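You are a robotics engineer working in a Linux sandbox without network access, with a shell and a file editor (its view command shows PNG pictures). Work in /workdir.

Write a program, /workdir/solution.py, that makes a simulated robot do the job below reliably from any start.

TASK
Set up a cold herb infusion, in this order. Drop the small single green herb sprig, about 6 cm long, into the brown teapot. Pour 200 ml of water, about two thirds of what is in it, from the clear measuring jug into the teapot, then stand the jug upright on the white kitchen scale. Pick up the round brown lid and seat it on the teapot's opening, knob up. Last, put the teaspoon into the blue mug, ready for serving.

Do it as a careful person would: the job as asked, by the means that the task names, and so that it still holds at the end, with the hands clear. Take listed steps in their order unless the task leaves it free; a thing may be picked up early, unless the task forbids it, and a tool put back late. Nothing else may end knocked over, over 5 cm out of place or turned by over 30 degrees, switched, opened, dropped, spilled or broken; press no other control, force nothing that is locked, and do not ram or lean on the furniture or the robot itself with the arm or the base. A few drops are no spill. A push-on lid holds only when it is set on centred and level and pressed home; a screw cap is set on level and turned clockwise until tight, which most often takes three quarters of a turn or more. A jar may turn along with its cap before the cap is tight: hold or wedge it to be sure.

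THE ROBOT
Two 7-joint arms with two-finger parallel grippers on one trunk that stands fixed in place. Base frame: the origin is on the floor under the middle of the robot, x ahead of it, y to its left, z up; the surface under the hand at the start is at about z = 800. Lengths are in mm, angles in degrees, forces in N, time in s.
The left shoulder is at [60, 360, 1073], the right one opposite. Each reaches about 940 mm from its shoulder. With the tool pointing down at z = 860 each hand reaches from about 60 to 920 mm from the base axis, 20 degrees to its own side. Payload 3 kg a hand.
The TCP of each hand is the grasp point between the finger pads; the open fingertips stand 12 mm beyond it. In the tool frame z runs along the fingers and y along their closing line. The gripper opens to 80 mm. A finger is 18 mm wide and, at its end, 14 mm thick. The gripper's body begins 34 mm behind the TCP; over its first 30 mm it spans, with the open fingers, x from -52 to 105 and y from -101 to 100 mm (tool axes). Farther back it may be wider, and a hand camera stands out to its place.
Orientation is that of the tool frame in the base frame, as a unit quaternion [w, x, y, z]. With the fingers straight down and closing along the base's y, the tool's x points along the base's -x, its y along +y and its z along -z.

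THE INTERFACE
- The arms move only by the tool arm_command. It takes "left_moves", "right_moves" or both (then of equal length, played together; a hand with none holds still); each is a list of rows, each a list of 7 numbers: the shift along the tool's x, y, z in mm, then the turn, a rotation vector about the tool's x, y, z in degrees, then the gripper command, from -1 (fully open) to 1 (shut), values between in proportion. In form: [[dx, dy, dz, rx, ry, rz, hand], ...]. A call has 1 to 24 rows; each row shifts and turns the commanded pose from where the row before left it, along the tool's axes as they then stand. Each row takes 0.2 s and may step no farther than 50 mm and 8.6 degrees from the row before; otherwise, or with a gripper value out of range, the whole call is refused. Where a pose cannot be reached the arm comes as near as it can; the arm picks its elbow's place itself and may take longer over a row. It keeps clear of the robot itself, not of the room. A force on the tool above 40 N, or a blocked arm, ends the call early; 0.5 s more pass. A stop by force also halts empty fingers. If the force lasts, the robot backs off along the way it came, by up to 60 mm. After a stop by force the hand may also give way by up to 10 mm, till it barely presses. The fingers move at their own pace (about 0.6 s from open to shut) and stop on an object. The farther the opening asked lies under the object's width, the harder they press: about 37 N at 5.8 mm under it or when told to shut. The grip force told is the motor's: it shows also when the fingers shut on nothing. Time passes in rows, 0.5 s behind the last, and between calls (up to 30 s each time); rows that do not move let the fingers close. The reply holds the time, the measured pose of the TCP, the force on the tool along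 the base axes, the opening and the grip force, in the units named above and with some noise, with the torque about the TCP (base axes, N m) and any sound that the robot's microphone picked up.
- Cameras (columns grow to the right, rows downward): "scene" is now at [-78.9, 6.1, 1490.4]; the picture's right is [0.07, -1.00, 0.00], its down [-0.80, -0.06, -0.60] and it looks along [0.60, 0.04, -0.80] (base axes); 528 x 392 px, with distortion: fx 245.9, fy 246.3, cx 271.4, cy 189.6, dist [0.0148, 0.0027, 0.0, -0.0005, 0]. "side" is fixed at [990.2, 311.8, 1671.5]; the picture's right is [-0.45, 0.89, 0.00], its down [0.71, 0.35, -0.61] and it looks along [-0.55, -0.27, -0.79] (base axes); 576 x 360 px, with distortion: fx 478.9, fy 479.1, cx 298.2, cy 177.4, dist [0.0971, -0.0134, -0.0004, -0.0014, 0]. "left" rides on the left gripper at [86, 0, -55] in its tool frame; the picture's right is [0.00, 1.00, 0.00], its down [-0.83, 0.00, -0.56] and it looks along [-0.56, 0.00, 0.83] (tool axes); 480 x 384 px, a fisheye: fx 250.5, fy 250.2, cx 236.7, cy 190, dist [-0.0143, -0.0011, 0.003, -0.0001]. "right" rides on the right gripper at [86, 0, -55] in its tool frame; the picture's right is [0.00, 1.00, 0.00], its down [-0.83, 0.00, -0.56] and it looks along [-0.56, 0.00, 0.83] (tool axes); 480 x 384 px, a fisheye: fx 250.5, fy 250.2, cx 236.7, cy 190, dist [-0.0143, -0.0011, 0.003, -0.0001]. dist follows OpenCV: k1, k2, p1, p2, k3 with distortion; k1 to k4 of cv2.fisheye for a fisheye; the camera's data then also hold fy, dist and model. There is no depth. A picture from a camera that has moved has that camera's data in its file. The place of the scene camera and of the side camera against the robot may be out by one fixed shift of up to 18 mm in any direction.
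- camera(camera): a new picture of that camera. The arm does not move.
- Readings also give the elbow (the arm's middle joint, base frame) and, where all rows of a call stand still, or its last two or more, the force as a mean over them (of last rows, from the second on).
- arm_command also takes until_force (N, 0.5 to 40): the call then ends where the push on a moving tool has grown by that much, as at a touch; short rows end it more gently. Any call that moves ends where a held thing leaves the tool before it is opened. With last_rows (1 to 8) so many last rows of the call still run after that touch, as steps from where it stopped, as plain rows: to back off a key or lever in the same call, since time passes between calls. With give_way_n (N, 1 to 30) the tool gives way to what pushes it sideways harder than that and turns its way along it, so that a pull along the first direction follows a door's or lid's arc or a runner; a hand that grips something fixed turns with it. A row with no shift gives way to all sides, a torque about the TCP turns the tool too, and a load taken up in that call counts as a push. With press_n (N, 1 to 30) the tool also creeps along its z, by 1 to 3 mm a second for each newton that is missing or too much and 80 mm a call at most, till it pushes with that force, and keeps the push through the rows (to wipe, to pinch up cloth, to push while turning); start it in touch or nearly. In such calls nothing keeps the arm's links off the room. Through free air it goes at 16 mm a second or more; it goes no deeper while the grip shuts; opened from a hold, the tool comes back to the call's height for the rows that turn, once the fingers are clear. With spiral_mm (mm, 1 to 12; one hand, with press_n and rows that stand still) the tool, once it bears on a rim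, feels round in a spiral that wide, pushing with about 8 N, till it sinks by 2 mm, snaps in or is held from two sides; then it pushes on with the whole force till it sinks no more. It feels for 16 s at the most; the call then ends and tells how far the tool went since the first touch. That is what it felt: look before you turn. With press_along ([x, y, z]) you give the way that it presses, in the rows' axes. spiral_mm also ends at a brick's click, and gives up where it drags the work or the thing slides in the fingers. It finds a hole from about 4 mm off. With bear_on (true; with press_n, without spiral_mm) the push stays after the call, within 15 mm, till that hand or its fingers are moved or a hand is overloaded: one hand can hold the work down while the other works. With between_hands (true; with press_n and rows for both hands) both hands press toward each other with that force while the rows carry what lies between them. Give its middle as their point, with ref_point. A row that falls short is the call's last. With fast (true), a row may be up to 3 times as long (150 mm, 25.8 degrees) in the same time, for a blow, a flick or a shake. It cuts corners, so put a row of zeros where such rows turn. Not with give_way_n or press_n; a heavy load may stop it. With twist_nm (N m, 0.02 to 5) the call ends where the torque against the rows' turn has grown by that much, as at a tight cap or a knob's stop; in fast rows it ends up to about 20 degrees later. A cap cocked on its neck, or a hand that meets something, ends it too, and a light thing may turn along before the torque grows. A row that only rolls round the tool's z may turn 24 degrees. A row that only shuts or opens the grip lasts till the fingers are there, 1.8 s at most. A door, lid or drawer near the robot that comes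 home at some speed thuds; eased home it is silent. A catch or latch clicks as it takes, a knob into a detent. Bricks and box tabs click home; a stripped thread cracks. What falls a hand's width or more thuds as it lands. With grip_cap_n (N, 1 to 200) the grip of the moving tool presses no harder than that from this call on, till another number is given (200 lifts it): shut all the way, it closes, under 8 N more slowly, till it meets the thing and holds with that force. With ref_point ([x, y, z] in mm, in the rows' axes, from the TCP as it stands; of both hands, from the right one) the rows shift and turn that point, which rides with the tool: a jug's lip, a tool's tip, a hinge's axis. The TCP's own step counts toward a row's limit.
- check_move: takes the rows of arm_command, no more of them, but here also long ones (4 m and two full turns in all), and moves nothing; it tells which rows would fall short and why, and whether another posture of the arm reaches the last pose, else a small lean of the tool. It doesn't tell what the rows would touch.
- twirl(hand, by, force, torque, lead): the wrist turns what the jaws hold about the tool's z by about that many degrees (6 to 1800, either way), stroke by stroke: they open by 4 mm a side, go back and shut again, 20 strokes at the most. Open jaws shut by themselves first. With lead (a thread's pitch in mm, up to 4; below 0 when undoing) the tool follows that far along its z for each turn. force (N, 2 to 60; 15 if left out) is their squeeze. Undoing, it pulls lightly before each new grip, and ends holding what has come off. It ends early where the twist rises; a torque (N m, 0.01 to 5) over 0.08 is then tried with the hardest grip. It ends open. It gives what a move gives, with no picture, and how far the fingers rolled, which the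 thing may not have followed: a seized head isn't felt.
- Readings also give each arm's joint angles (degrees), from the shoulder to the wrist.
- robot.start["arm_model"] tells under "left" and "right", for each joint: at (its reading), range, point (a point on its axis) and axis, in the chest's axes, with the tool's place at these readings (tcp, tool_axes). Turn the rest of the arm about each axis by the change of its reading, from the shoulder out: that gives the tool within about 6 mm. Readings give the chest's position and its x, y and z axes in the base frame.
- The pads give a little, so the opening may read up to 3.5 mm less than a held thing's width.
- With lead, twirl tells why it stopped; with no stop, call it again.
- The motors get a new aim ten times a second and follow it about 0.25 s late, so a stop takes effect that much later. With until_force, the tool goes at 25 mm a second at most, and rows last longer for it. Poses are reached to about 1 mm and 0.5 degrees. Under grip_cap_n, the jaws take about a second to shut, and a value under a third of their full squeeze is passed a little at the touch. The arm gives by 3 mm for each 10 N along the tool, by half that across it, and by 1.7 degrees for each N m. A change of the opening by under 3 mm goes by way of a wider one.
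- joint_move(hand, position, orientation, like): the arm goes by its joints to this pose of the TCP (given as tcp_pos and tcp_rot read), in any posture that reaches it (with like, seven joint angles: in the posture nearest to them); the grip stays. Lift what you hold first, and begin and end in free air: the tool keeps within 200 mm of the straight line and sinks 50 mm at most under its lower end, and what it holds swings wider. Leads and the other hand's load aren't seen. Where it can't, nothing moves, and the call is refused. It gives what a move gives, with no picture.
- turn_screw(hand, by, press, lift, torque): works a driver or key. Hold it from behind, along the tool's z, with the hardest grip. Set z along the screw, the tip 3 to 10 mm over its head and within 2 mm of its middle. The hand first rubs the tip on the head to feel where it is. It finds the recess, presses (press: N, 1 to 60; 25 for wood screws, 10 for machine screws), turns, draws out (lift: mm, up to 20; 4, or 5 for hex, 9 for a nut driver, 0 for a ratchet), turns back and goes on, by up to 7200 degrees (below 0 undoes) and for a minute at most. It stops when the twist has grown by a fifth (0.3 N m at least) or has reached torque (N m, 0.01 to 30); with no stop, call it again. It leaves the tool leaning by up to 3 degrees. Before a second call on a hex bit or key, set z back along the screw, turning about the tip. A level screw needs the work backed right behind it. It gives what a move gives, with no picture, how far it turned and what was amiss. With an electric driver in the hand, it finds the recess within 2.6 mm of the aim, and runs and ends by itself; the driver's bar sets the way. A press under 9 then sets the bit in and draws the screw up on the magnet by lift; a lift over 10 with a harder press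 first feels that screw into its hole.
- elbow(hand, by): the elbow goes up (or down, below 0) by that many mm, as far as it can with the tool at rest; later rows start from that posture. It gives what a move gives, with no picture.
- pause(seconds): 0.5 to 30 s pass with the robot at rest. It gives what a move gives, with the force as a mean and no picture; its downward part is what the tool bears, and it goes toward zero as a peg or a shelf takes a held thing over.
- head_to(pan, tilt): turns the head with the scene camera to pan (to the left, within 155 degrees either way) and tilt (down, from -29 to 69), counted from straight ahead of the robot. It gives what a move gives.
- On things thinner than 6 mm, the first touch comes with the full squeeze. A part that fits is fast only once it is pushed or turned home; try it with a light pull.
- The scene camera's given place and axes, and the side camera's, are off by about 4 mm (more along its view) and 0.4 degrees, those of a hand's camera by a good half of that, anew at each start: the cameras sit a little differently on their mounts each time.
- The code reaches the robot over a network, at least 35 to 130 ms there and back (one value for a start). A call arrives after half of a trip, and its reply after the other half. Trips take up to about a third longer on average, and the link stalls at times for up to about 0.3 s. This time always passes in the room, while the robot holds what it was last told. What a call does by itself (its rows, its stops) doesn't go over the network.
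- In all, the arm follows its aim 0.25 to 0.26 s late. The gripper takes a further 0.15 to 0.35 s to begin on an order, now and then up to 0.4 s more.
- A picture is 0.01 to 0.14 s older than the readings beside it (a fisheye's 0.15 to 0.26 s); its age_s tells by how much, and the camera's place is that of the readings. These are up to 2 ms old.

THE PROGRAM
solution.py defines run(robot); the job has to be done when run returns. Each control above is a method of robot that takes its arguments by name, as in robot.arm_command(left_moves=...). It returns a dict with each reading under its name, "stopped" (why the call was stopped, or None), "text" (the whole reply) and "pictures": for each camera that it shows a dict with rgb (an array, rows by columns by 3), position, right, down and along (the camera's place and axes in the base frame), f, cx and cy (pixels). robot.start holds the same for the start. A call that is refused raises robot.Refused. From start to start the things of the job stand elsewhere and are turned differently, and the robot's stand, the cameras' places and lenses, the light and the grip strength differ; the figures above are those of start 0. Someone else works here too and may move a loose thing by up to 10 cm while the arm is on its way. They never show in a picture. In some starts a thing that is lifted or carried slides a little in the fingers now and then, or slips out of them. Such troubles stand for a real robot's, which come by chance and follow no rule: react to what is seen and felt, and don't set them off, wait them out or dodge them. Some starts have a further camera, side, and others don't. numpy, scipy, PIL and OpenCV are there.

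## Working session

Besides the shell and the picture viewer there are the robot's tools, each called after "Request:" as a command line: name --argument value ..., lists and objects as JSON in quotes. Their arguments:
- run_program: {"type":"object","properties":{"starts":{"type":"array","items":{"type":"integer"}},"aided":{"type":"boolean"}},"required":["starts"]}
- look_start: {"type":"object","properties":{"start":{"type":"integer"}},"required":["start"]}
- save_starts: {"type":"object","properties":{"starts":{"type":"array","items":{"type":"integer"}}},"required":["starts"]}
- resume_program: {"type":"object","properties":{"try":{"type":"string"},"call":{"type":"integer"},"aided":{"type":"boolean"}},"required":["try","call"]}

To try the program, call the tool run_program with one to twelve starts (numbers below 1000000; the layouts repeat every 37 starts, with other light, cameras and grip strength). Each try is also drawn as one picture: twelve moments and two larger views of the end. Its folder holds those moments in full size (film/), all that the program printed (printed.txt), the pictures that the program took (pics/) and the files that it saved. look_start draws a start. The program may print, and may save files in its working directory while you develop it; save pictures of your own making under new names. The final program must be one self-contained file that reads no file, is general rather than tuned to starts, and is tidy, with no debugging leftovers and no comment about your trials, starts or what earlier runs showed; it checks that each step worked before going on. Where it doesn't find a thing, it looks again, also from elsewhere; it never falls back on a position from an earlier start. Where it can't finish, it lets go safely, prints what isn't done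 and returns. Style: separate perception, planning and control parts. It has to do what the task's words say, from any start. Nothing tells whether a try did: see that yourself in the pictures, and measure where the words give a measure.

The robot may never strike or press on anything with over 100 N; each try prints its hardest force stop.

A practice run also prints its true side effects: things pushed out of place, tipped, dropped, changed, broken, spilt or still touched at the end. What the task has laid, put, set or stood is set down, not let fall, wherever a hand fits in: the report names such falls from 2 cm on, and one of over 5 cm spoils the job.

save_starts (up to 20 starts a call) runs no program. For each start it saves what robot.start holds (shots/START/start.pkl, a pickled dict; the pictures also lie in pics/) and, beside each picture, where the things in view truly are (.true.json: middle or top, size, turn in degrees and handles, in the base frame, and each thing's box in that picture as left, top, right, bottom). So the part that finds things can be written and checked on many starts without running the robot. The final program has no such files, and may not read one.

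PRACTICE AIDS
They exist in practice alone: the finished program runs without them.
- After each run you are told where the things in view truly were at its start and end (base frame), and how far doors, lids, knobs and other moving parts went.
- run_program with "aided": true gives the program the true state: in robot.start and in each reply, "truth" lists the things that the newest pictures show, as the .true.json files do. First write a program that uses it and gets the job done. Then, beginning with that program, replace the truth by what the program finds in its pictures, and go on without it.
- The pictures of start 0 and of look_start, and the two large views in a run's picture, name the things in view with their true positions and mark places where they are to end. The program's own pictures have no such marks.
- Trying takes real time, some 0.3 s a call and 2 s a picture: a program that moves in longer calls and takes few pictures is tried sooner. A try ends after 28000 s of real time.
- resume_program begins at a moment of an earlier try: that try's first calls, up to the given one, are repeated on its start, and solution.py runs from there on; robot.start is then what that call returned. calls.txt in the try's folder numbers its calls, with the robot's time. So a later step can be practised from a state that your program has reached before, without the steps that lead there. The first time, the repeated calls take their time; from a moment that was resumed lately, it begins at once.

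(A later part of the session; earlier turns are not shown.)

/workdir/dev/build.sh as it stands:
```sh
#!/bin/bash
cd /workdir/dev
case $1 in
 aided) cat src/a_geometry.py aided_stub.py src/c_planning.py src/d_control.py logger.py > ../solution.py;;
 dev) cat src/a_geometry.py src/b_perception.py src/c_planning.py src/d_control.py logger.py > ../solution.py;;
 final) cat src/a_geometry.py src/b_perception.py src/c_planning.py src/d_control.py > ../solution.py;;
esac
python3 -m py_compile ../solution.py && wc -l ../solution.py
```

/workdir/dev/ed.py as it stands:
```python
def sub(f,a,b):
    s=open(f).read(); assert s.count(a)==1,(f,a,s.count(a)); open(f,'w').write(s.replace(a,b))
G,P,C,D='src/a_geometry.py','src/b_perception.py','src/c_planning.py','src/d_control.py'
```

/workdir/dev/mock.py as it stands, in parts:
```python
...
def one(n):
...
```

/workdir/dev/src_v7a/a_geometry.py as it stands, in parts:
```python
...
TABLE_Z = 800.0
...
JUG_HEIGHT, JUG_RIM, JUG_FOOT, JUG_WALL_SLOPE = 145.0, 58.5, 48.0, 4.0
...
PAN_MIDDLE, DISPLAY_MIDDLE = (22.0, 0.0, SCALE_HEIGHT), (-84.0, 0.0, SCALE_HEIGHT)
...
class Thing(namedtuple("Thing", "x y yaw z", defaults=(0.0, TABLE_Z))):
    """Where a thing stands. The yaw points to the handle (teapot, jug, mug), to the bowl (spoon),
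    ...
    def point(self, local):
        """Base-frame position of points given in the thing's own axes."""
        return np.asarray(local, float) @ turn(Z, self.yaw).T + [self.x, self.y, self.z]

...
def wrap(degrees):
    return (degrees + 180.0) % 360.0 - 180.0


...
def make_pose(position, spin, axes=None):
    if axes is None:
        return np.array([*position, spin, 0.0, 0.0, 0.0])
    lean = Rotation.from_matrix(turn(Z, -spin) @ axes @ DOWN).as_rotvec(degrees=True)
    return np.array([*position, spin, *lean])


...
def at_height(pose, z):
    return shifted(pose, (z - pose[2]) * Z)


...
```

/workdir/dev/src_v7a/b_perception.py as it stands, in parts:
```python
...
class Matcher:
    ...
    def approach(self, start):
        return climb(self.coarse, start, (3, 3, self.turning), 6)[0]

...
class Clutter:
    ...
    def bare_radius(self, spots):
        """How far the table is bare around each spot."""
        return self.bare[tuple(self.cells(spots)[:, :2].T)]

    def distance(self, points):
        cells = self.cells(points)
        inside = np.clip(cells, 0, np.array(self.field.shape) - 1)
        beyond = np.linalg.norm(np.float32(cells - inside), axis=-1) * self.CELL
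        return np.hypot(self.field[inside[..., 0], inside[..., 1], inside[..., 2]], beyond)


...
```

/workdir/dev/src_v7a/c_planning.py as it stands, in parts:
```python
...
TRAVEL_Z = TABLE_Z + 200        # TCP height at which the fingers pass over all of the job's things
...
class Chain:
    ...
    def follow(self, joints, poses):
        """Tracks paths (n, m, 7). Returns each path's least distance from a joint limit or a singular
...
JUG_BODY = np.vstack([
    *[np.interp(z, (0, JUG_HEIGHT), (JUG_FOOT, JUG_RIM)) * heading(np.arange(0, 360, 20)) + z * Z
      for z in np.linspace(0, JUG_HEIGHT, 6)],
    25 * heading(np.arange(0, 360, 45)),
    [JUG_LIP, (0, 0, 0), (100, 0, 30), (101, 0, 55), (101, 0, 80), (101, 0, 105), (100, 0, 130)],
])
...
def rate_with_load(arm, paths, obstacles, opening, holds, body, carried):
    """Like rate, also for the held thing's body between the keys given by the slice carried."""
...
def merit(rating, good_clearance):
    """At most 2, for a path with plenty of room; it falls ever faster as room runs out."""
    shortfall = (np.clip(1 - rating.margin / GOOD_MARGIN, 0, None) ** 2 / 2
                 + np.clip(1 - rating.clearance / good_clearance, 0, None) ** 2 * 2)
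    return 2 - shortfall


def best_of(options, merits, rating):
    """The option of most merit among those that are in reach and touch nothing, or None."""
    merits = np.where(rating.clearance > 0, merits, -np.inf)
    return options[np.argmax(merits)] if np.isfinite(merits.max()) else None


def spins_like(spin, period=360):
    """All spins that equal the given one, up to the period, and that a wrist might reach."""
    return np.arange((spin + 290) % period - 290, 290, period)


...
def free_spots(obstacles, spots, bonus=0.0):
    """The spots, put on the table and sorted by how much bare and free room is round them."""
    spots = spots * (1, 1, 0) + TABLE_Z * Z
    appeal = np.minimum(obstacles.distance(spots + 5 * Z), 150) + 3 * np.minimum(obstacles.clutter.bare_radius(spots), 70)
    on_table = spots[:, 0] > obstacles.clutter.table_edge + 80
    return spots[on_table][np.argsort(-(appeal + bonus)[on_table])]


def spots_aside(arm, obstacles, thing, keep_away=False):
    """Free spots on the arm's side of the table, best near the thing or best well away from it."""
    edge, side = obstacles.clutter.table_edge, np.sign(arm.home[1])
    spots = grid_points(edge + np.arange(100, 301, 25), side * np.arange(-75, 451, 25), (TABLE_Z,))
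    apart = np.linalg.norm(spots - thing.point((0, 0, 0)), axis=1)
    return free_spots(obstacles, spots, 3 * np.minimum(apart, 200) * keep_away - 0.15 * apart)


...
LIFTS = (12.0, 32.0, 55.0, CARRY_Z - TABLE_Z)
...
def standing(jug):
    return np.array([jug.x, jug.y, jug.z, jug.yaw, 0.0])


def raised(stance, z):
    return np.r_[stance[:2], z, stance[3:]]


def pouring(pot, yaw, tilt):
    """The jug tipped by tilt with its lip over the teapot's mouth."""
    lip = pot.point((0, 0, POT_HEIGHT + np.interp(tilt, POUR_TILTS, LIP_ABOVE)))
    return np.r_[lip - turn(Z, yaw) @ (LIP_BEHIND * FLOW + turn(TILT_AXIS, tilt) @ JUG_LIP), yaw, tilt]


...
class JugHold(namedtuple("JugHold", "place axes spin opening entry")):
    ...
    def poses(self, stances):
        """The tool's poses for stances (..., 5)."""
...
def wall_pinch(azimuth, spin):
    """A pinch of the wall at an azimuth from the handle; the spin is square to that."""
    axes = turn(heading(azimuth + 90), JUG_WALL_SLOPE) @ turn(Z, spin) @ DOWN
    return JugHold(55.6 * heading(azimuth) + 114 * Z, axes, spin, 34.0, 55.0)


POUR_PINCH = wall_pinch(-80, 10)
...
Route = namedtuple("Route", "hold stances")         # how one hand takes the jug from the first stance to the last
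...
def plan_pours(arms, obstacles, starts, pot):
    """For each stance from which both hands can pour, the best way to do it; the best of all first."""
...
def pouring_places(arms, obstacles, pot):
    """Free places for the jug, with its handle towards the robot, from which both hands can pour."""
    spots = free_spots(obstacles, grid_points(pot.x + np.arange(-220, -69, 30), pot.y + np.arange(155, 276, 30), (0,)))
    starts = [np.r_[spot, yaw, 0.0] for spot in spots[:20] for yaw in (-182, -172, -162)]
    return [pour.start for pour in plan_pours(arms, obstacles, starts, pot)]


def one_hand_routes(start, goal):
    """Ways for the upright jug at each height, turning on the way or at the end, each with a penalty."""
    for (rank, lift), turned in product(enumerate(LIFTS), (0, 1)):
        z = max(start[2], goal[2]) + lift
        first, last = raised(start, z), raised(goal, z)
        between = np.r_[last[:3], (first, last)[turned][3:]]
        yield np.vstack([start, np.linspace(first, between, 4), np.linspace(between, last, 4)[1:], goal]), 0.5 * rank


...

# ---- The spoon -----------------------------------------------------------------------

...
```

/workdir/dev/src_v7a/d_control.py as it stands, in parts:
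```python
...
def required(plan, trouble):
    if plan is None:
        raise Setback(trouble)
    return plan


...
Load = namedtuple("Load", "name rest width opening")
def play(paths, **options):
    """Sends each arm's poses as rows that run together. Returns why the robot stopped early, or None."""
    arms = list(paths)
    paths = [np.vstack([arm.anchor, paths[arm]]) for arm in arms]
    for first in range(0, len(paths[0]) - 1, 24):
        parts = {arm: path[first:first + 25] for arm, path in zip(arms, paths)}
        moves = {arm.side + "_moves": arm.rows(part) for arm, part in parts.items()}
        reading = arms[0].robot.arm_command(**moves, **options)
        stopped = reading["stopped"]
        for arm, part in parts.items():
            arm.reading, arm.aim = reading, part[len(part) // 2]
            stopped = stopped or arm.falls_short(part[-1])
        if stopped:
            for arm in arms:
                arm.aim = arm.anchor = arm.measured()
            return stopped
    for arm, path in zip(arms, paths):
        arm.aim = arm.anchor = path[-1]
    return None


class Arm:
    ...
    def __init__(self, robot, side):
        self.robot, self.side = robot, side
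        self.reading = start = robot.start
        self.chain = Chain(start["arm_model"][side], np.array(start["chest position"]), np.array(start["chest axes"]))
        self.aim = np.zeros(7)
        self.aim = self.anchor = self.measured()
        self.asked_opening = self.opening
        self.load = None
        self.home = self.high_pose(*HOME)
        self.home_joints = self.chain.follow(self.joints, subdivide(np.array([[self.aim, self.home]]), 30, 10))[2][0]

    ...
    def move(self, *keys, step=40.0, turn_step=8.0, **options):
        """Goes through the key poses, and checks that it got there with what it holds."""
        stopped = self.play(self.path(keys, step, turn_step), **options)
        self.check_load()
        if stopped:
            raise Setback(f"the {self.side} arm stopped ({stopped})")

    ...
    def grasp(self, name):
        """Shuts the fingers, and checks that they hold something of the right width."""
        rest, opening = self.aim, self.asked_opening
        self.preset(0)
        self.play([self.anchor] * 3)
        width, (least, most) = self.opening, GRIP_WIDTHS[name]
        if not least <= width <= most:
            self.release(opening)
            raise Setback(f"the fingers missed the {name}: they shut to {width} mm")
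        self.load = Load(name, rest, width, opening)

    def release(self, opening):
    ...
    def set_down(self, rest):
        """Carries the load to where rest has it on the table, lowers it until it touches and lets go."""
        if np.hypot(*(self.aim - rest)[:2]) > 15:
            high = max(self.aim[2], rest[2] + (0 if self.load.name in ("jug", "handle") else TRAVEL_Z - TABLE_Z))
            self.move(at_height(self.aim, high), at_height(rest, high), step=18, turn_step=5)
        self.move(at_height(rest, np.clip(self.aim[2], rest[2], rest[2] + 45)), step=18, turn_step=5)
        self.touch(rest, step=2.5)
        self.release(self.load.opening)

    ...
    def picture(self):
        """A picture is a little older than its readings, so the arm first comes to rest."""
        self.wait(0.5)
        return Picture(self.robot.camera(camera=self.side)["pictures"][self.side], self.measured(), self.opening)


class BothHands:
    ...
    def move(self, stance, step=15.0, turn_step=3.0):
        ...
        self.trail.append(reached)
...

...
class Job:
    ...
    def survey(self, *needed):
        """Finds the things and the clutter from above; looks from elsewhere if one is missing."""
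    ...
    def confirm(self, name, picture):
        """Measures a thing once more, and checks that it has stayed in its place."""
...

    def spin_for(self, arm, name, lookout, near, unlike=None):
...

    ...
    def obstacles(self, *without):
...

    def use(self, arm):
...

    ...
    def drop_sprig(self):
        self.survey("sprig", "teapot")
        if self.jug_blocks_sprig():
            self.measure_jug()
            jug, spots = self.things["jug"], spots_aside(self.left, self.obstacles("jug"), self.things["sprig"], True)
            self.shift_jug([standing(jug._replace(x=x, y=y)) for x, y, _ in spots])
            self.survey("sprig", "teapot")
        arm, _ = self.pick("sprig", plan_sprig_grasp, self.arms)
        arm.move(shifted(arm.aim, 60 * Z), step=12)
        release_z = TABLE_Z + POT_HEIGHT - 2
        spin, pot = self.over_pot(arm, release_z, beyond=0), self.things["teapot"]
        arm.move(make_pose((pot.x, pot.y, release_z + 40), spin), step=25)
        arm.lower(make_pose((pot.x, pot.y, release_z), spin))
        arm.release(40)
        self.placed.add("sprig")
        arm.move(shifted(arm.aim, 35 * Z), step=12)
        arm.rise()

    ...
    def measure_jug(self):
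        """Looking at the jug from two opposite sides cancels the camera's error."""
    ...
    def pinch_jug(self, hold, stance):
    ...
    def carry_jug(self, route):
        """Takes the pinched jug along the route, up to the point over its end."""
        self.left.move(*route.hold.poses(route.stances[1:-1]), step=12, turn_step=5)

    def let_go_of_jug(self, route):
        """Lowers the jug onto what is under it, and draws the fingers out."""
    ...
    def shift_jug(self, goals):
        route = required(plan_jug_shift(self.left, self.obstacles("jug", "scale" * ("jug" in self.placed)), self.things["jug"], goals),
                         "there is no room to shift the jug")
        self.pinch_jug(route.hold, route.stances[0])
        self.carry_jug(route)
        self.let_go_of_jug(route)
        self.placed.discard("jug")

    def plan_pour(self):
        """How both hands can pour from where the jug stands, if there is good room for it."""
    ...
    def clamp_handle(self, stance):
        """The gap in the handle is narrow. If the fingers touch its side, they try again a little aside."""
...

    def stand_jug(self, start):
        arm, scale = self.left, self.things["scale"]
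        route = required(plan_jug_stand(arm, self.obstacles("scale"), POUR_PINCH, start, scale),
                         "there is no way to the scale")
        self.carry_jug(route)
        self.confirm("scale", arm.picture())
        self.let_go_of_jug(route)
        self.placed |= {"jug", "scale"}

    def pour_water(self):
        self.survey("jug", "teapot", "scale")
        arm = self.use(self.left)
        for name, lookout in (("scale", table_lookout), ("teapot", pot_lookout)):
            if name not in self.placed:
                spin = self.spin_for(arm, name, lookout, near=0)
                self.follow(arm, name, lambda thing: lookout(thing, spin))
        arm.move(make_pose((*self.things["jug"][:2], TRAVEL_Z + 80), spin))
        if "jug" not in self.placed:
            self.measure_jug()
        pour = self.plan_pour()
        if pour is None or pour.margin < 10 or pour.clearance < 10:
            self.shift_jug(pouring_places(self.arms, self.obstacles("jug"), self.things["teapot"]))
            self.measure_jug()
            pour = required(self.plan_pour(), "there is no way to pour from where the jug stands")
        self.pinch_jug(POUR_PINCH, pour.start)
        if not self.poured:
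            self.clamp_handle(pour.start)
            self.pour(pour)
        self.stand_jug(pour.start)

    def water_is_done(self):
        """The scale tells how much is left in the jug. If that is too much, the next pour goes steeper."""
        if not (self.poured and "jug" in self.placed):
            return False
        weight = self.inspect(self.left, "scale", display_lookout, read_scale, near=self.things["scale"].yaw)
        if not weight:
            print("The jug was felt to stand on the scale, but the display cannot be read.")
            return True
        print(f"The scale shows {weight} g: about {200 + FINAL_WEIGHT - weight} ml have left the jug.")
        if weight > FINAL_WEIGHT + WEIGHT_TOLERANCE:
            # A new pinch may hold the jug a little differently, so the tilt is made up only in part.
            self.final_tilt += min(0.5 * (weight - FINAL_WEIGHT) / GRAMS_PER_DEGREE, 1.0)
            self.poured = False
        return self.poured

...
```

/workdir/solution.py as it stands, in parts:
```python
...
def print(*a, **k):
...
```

```bash
cd /workdir/dev
python3 - <<'E'
from ed import *
sub(C,'''    appeal = np.minimum(obstacles.distance(spots + 5 * Z), 150) + 3 * np.minimum(obstacles.clutter.bare_radius(spots), 70)
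    on_table = spots[:, 0] > obstacles.clutter.table_edge + 80
    return spots[on_table][np.argsort(-(appeal + bonus)[on_table])]
''','''    room, bare = obstacles.distance(spots + 5 * Z), obstacles.clutter.bare_radius(spots)
    appeal = np.minimum(room, 150) + 3 * np.minimum(bare, 70) + bonus
    usable = (room > JUG_FOOT + 8) & (spots[:, 0] > obstacles.clutter.table_edge + 80)
    return spots[usable][np.argsort(-appeal[usable])]
''')
sub(C,'''def pouring(pot, yaw, tilt):''','''def with_room(obstacles, stances):
    """Those of the stances at which the standing jug touches nothing."""
    return [stance for stance in stances if obstacles.distance(Thing(*stance[[0, 1, 3, 2]]).point(JUG_BODY)).min() > 8]


def on_scale(scale, yaw):
    return np.r_[scale.point(PAN_MIDDLE), yaw, 0.0]


def pouring(pot, yaw, tilt):''')
sub(C,'''    starts = [np.r_[spot, yaw, 0.0] for spot in spots[:20] for yaw in (-182, -172, -162)]
    return [pour.start for pour in plan_pours(arms, obstacles, starts, pot)]
''','''    starts = with_room(obstacles, [np.r_[spot, yaw, 0.0] for spot in spots[:20] for yaw in (-182, -172, -162)])
    return [pour.start for pour in plan_pours(arms, obstacles, starts, pot)] if starts else []
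''')
s=open(C).read()
a=s.index('def one_hand_routes'); b=s.index('# ---- The spoon ---')
s=s[:a]+'''def one_hand_ways(start, goal, lift):
    """The stances of the upright jug from start to goal, if it turns on the way and if it turns at the end."""
    first, last = (raised(stance, max(start[2], goal[2]) + lift) for stance in (start, goal))
    return [np.vstack([start, np.linspace(first, between, 4), np.linspace(between, last, 4)[1:], goal])
            for between in (last, np.r_[last[:3], first[3:]])]


def best_route(arm, obstacles, options):
    """The best route for options (hold, start, goal, penalty). A higher one has to be much freer to be better."""
    best, best_merit = None, -np.inf
    for rank, lift in enumerate(LIFTS):
        if not options or best_merit > 2 - 0.5 * rank:
            break
        routes, penalties = zip(*[(Route(hold, stances), penalty + abs(goal[3] - start[3]) / 2500)
                                  for hold, start, goal, penalty in options
                                  for stances in one_hand_ways(start, goal, lift)])
        paths = [np.vstack([[arm.aim] * 2 if arm.load else hold.approach(stances[0])[:-1], hold.poses(stances)])
                 for hold, stances in routes]
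        rating = rate_with_load(arm, paths, obstacles, POUR_PINCH.opening, [hold for hold, _ in routes], JUG_BODY,
                                slice(3, -1))
        merits = merit(rating, 36) - penalties - 0.5 * rank
        k = best_of(range(len(routes)), merits, rating)
        if k is not None and merits[k] > best_merit:
            best, best_merit = routes[k], merits[k]
    return best


def plan_jug_shift(arm, obstacles, jug, goals):
    """A pinch and a route to one of the goals, which come in the order of preference."""
    holds = [wall_pinch(azimuth, azimuth + side) for azimuth in (-110, -80, -50, 50, 80, 110) for side in (90, -90)]
    return best_route(arm, obstacles, [
        (hold, standing(jug._replace(yaw=spin - hold.spin)), np.r_[goal[:3], end - hold.spin, 0.0], 0.04 * rank)
        for (rank, goal), hold in product(enumerate(goals[:5]), holds)
        for spin in spins_like(jug.yaw + hold.spin) for end in spins_like(goal[3] + hold.spin)
        if abs(end - spin) < 270])


def plan_jug_stand(arm, obstacles, hold, start, scale):
    """A route that stands the held jug on the scale, best with its handle off the display."""
    return best_route(arm, obstacles, [(hold, start, on_scale(scale, yaw), 0.1 * (abs(wrap(yaw - scale.yaw)) > 135))
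                                       for yaw in start[3] + np.arange(-120, 121, 20)])


'''+s[b:]
open(C,'w').write(s)

sub(D,'''            arm.reading, arm.aim = reading, part[len(part) // 2]
''','''            arm.reading, arm.aim = reading, part[len(part) // 2]
            arm.highest = max(arm.highest, part[:, 2].max())
''')
sub(D,'''        self.load = None
        self.home = ''','''        self.load, self.highest = None, TABLE_Z     # what the hand holds, and how high it has carried that
        self.home = ''')
sub(D,'''        self.load = Load(name, rest, width, opening)
''','''        self.load, self.highest = Load(name, rest, width, opening), rest[2]
''')
sub(D,'''            high = max(self.aim[2], rest[2] + (0 if self.load.name in ("jug", "handle") else TRAVEL_Z - TABLE_Z))
            self.move(at_height(self.aim, high), at_height(rest, high), step=18, turn_step=5)
''','''            self.move(at_height(self.aim, self.highest), at_height(rest, self.highest), step=18, turn_step=5)
''')
sub(D,'''            jug, spots = self.things["jug"], spots_aside(self.left, self.obstacles("jug"), self.things["sprig"], True)
            self.shift_jug([standing(jug._replace(x=x, y=y)) for x, y, _ in spots])
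''','''            obstacles = self.obstacles("jug")
            spots = spots_aside(self.left, obstacles, self.things["sprig"], keep_away=True)
            self.shift_jug(with_room(obstacles, [np.r_[spot, self.things["jug"].yaw, 0.0] for spot in spots]))
''')
sub(D,'''        """Takes the pinched jug along the route, up to the point over its end."""
        self.left.move(*route.hold.poses(route.stances[1:-1]), step=12, turn_step=5)
''','''        """Takes the pinched jug along the route, up to the point over its end. If the jug sinks in the
        fingers and catches on something, the hand stops before it pushes that away."""
        lifted, *way = route.hold.poses(route.stances[1:-1])
        self.left.move(lifted, step=12)
        self.left.move(*way, step=12, turn_step=5, until_force=3)
''')
sub(D,'''        route = required(plan_jug_shift(self.left, self.obstacles("jug", "scale" * ("jug" in self.placed)), self.things["jug"], goals),
''','''        route = required(plan_jug_shift(self.left, self.obstacles("jug"), self.things["jug"], goals),
''')
s=open(D).read()
a=s.index('    def stand_jug(self, start):'); b=s.index('    def water_is_done')
s=s[:a]+'''    def stand_jug(self, start):
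        arm, scale = self.left, self.things["scale"]
        route = required(plan_jug_stand(arm, self.obstacles("scale"), POUR_PINCH, start, scale),
                         "there is no way to the scale")
        self.carry_jug(route)
        self.confirm("scale", arm.picture())
        self.let_go_of_jug(route)

    def make_ready_to_pour(self):
        """Shifts the jug to where both hands can take it, if need be. Returns how they will pour."""
        pour = self.plan_pour()
        if pour and pour.margin >= 10 and pour.clearance >= 10:
            return pour
        self.shift_jug(pouring_places(self.arms, self.obstacles("jug"), self.things["teapot"]))
        self.measure_jug()
        return required(self.plan_pour(), "there is no way to pour from where the jug stands")

    def pour_water(self):
        self.survey("jug", "teapot", "scale")
        arm = self.use(self.left)
        for name, lookout in (("scale", table_lookout), ("teapot", pot_lookout)):
            if name not in self.placed:
                spin = self.spin_for(arm, name, lookout, near=0)
                self.follow(arm, name, lambda thing: lookout(thing, spin))
        arm.move(make_pose((*self.things["jug"][:2], TRAVEL_Z + 80), arm.aim[3]))
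        if "jug" not in self.placed:
            self.measure_jug()
        if self.poured:
            scale = self.things["scale"]
            self.shift_jug([on_scale(scale, scale.yaw + further) for further in (0, 60, -60, 120, -120)])
        else:
            pour = self.make_ready_to_pour()
            self.pinch_jug(POUR_PINCH, pour.start)
            self.clamp_handle(pour.start)
            self.pour(pour)
            self.stand_jug(pour.start)
        self.placed |= {"jug", "scale"}

'''+s[b:]
open(D,'w').write(s)
E
awk 'length>120{print FILENAME": "FNR}' src/*; time python3 mock.py 0
```

```text
 0/0 m16 spri 30|pour -|pour 50:-130,245,-172,-144,19,25|rout l12 t101|pour 1:-130,245,-172,-144,17,25|rout l30 t40|lid_ 25|serv 18
 1/0 m18 spri 22|pour -|pour 50:-100,185,-182,-128,18,23|rout l12 t-2|pour 1:-100,185,-182,-144,18,23|rout l30 t60|lid_ 54|serv 48
 2/0 m20 spri 19|pour -|pour 51:-130,155,-172,-136,20,25|rout l12 t-75|pour 1:-130,155,-172,-144,20,25|rout l30 t40|lid_ 60|serv 12
 3/0 m19 spri 30|pour -|pour 51:-160,245,-162,-128,19,25|rout l12 t-154|pour 1:-160,245,-162,-128,19,25|rout l30 t40|lid_ 26|serv 13
 4/0 m17 spri 41|pour -|pour 48:-130,245,-172,-144,19,25|rout l12 t121|pour 1:-130,245,-172,-144,17,25|rout l30 t40|lid_ 36|serv 62
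 5/0 m16 spri 30|pour -|pour 51:-160,245,-162,-128,18,25|rout l12 t100|pour 1:-160,245,-162,-128,16,25|rout l30 t40|lid_ 22|serv 10
 6/0 m21 spri 24|pour -|pour 49:-100,245,-172,-144,20,24|rout l12 t-82|pour 1:-100,245,-172,-144,21,24|rout l30 t40|lid_ 58|serv 16
 7/0 m22 spri 27|pour -|pour 51:-160,155,-172,-128,22,25|rout l12 t-82|pour 1:-160,155,-172,-128,22,25|rout l30 t40|lid_ 58|serv 15
 8/0 m28 spri 27|pour -|pour 50:-100,245,-172,-128,26,24|rout l12 t-171|pour 1:-100,245,-172,-128,27,24|rout l30 t40|lid_ 26|serv 25
 9/0 m19 spri 15|pour 1:-128,229,-187,-144,2,25|pour 50:-100,155,-182,-128,18,25|rout l12 t5|pour 1:-100,155,-182,-144,18,25|rout l30 t120|lid_ 30|serv 22
10/0 m19 spri 31|pour -|pour 48:-70,245,-182,-136,19,25|rout l12 t-9|pour 1:-70,245,-182,-144,19,25|rout l30 t60|lid_ 59|serv 62
11/0 m18 spri 26|pour 1:-18,232,-190,-152,8,17|pour 40:-100,155,-172,-136,19,10|rout l12 t18|pour 1:-100,155,-172,-152,18,10|rout l30 t40|lid_ 71|serv 72
12/0 m19 spri 15|pour 1:-159,211,-166,-128,19,25|rout l30 t40|lid_ 35|serv 48
13/0 m19 spri 21|pour -|pour 51:-100,155,-182,-136,19,25|rout l12 t-92|pour 1:-100,155,-182,-144,19,25|rout l30 t60|lid_ 59|serv 62
14/0 m19 spri 45|pour -|pour 51:-130,155,-172,-136,20,23|rout l12 t8|pour 1:-130,155,-172,-144,19,23|rout l30 t40|lid_ 59|serv 7|shif 23|spoo [ 460 -141  150]|serv 44
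15/0 m11 spri 24|pour 1:-37,178,-193,-144,11,25|rout l30 t60|lid_ 28|serv 2|shif 13|spoo [ 589 -350   15]|serv 47
16/0 m21 spri 5|pour -|pour 51:-100,185,-182,-128,21,24|rout l12 t98|pour 1:-100,185,-182,-144,21,24|rout l30 t60|lid_ 29|serv 10
17/0 m16 spri 69|pour -|pour 49:-70,185,-182,-128,16,22|rout l12 t-153|pour 1:-70,185,-182,-144,16,22|rout l30 t60|lid_ 32|serv None|shif 17|spoo [ 574 -367  120]|serv 15
18/0 m19 spri 23|pour -|pour 51:-130,155,-172,-136,20,25|rout l12 t-82|pour 1:-130,155,-172,-144,19,25|rout l30 t40|lid_ 58|serv 45
19/0 m22 spri 31|pour -|pour 51:-100,245,-172,-120,21,24|rout l12 t-94|pour 1:-100,245,-172,-144,22,24|rout l30 t40|lid_ 24|serv 2|shif 16|spoo [ 649 -308   60]|serv 16
20/0 m14 spri 51|pour 1:-10,193,-192,-144,13,13|rout l30 t60|lid_ 34|serv 43
21/0 m10 spri 22|pour -|pour 32:-70,185,-172,-152,14,25|rout l12 t181|pour 1:-70,185,-172,-152,10,25|rout l30 t40|lid_ 59|serv 22
22/0 m22 spri 46|pour -|pour 49:-100,245,-172,-144,21,24|rout l12 t-150|pour 1:-100,245,-172,-144,22,24|rout l30 t40|lid_ 33|serv 35
23/0 m21 spri 26|pour -|pour 50:-100,245,-172,-144,21,24|rout l12 t-98|pour 1:-100,245,-172,-144,21,24|rout l30 t40|lid_ 56|serv 21
24/0 m20 spri 58|pour -|pour 51:-130,155,-172,-136,20,25|rout l12 t-207|pour 1:-130,155,-172,-144,20,25|rout l30 t40|lid_ 55|serv 2|shif 12|spoo [ 475 -143   90]|serv 59
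25/0 m20 spri 10|pour -|pour 49:-100,245,-172,-120,20,24|rout l12 t-82|pour 1:-100,245,-172,-144,21,24|rout l30 t40|lid_ 44|serv 12
26/0 m19 spri 40|pour -|pour 51:-130,155,-172,-136,18,25|rout l12 t-157|pour 1:-130,155,-172,-144,19,25|rout l30 t40|lid_ 58|serv 3|shif 43|spoo [ 518 -287   60]|serv 20
27/0 m19 spri 41|pour -|pour 29:-100,185,-182,-128,19,8|rout l12 t187|pour 1:-100,185,-182,-128,19,8|rout l30 t60|lid_ 52|serv 6|shif 19|spoo [ 641 -150  180]|serv 24
28/0 m21 spri 9|pour -|pour 51:-100,245,-172,-144,19,24|rout l12 t-85|pour 1:-100,245,-172,-144,21,24|rout l30 t40|lid_ 57|serv None|shif 14|spoo [ 505 -113  165]|serv 39
29/0 m12 spri 28|pour -|pour 43:-100,215,-172,-144,15,23|rout l12 t171|pour 1:-100,215,-172,-144,12,23|rout l30 t40|lid_ 34|serv 12
30/0 m26 spri 40|pour -|pour 18:-70,155,-182,-136,26,10|rout l12 t-114|pour 1:-70,155,-182,-144,23,10|rout l30 t60|lid_ 65|serv 59
31/0 m21 spri 20|pour -|pour 51:-130,155,-182,-128,21,24|rout l12 t-87|pour 1:-130,155,-182,-128,21,24|rout l30 t60|lid_ 31|serv 27
32/0 m15 spri 36|pour 1:-34,160,-190,-128,15,16|rout l30 t60|lid_ 35|serv None|shif 18|spoo [ 647 -275   15]|serv 43
33/0 m16 spri 51|pour -|pour 46:-100,245,-172,-136,15,24|rout l12 t-85|pour 1:-100,245,-172,-144,16,24|rout l30 t40|lid_ 19|serv 52
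34/0 m24 spri 26|pour -|pour 20:-70,185,-182,-128,24,22|rout l12 t140|pour 1:-70,185,-182,-128,24,22|rout l30 t60|lid_ 58|serv 62
35/0 m23 spri 32|pour -|pour 51:-100,185,-182,-128,23,25|rout l12 t-161|pour 1:-100,185,-182,-128,23,25|rout l30 t60|lid_ 54|serv None|shif 13|spoo [ 643 -187   60]|serv 25
36/0 m11 spri 30|pour -|pour 45:-100,215,-172,-128,15,23|rout l12 t113|pour 1:-100,215,-172,-144,12,23|rout l30 t40|lid_ 24|serv None|shif 38|spoo [ 425 -291   90]|serv 39
real	5m57.392s
user	11m12.371s
sys	0m4.017s
```

```bash
cd /workdir/dev; cat > mem.py <<'E'
import resource,sys
sys.argv=['mock','0']
src=open('mock.py').read().split("if __name__==")[0]
exec(src)
import builtins
builtins.print(resource.getrusage(0).ru_maxrss/1000)
t=time.time(); r=one((21,0)); builtins.print(r, resource.getrusage(0).ru_maxrss/1000, time.time()-t)
E
python3 mem.py; ./build.sh dev; echo 'TAIL = 900' >> ../solution.py; free -m
```

```text
106.028
21/0 m10 spri 22|pour -|pour 32:-70,185,-172,-152,14,25|rout l12 t181|pour 1:-70,185,-172,-152,10,25|rout l30 t40|lid_ 59|serv 22 143.784 19.819082736968994
1891 ../solution.py
               total        used        free      shared  buff/cache   available
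Mem:            3987         344        3481          13         388        3643
Swap:              0           0           0
```

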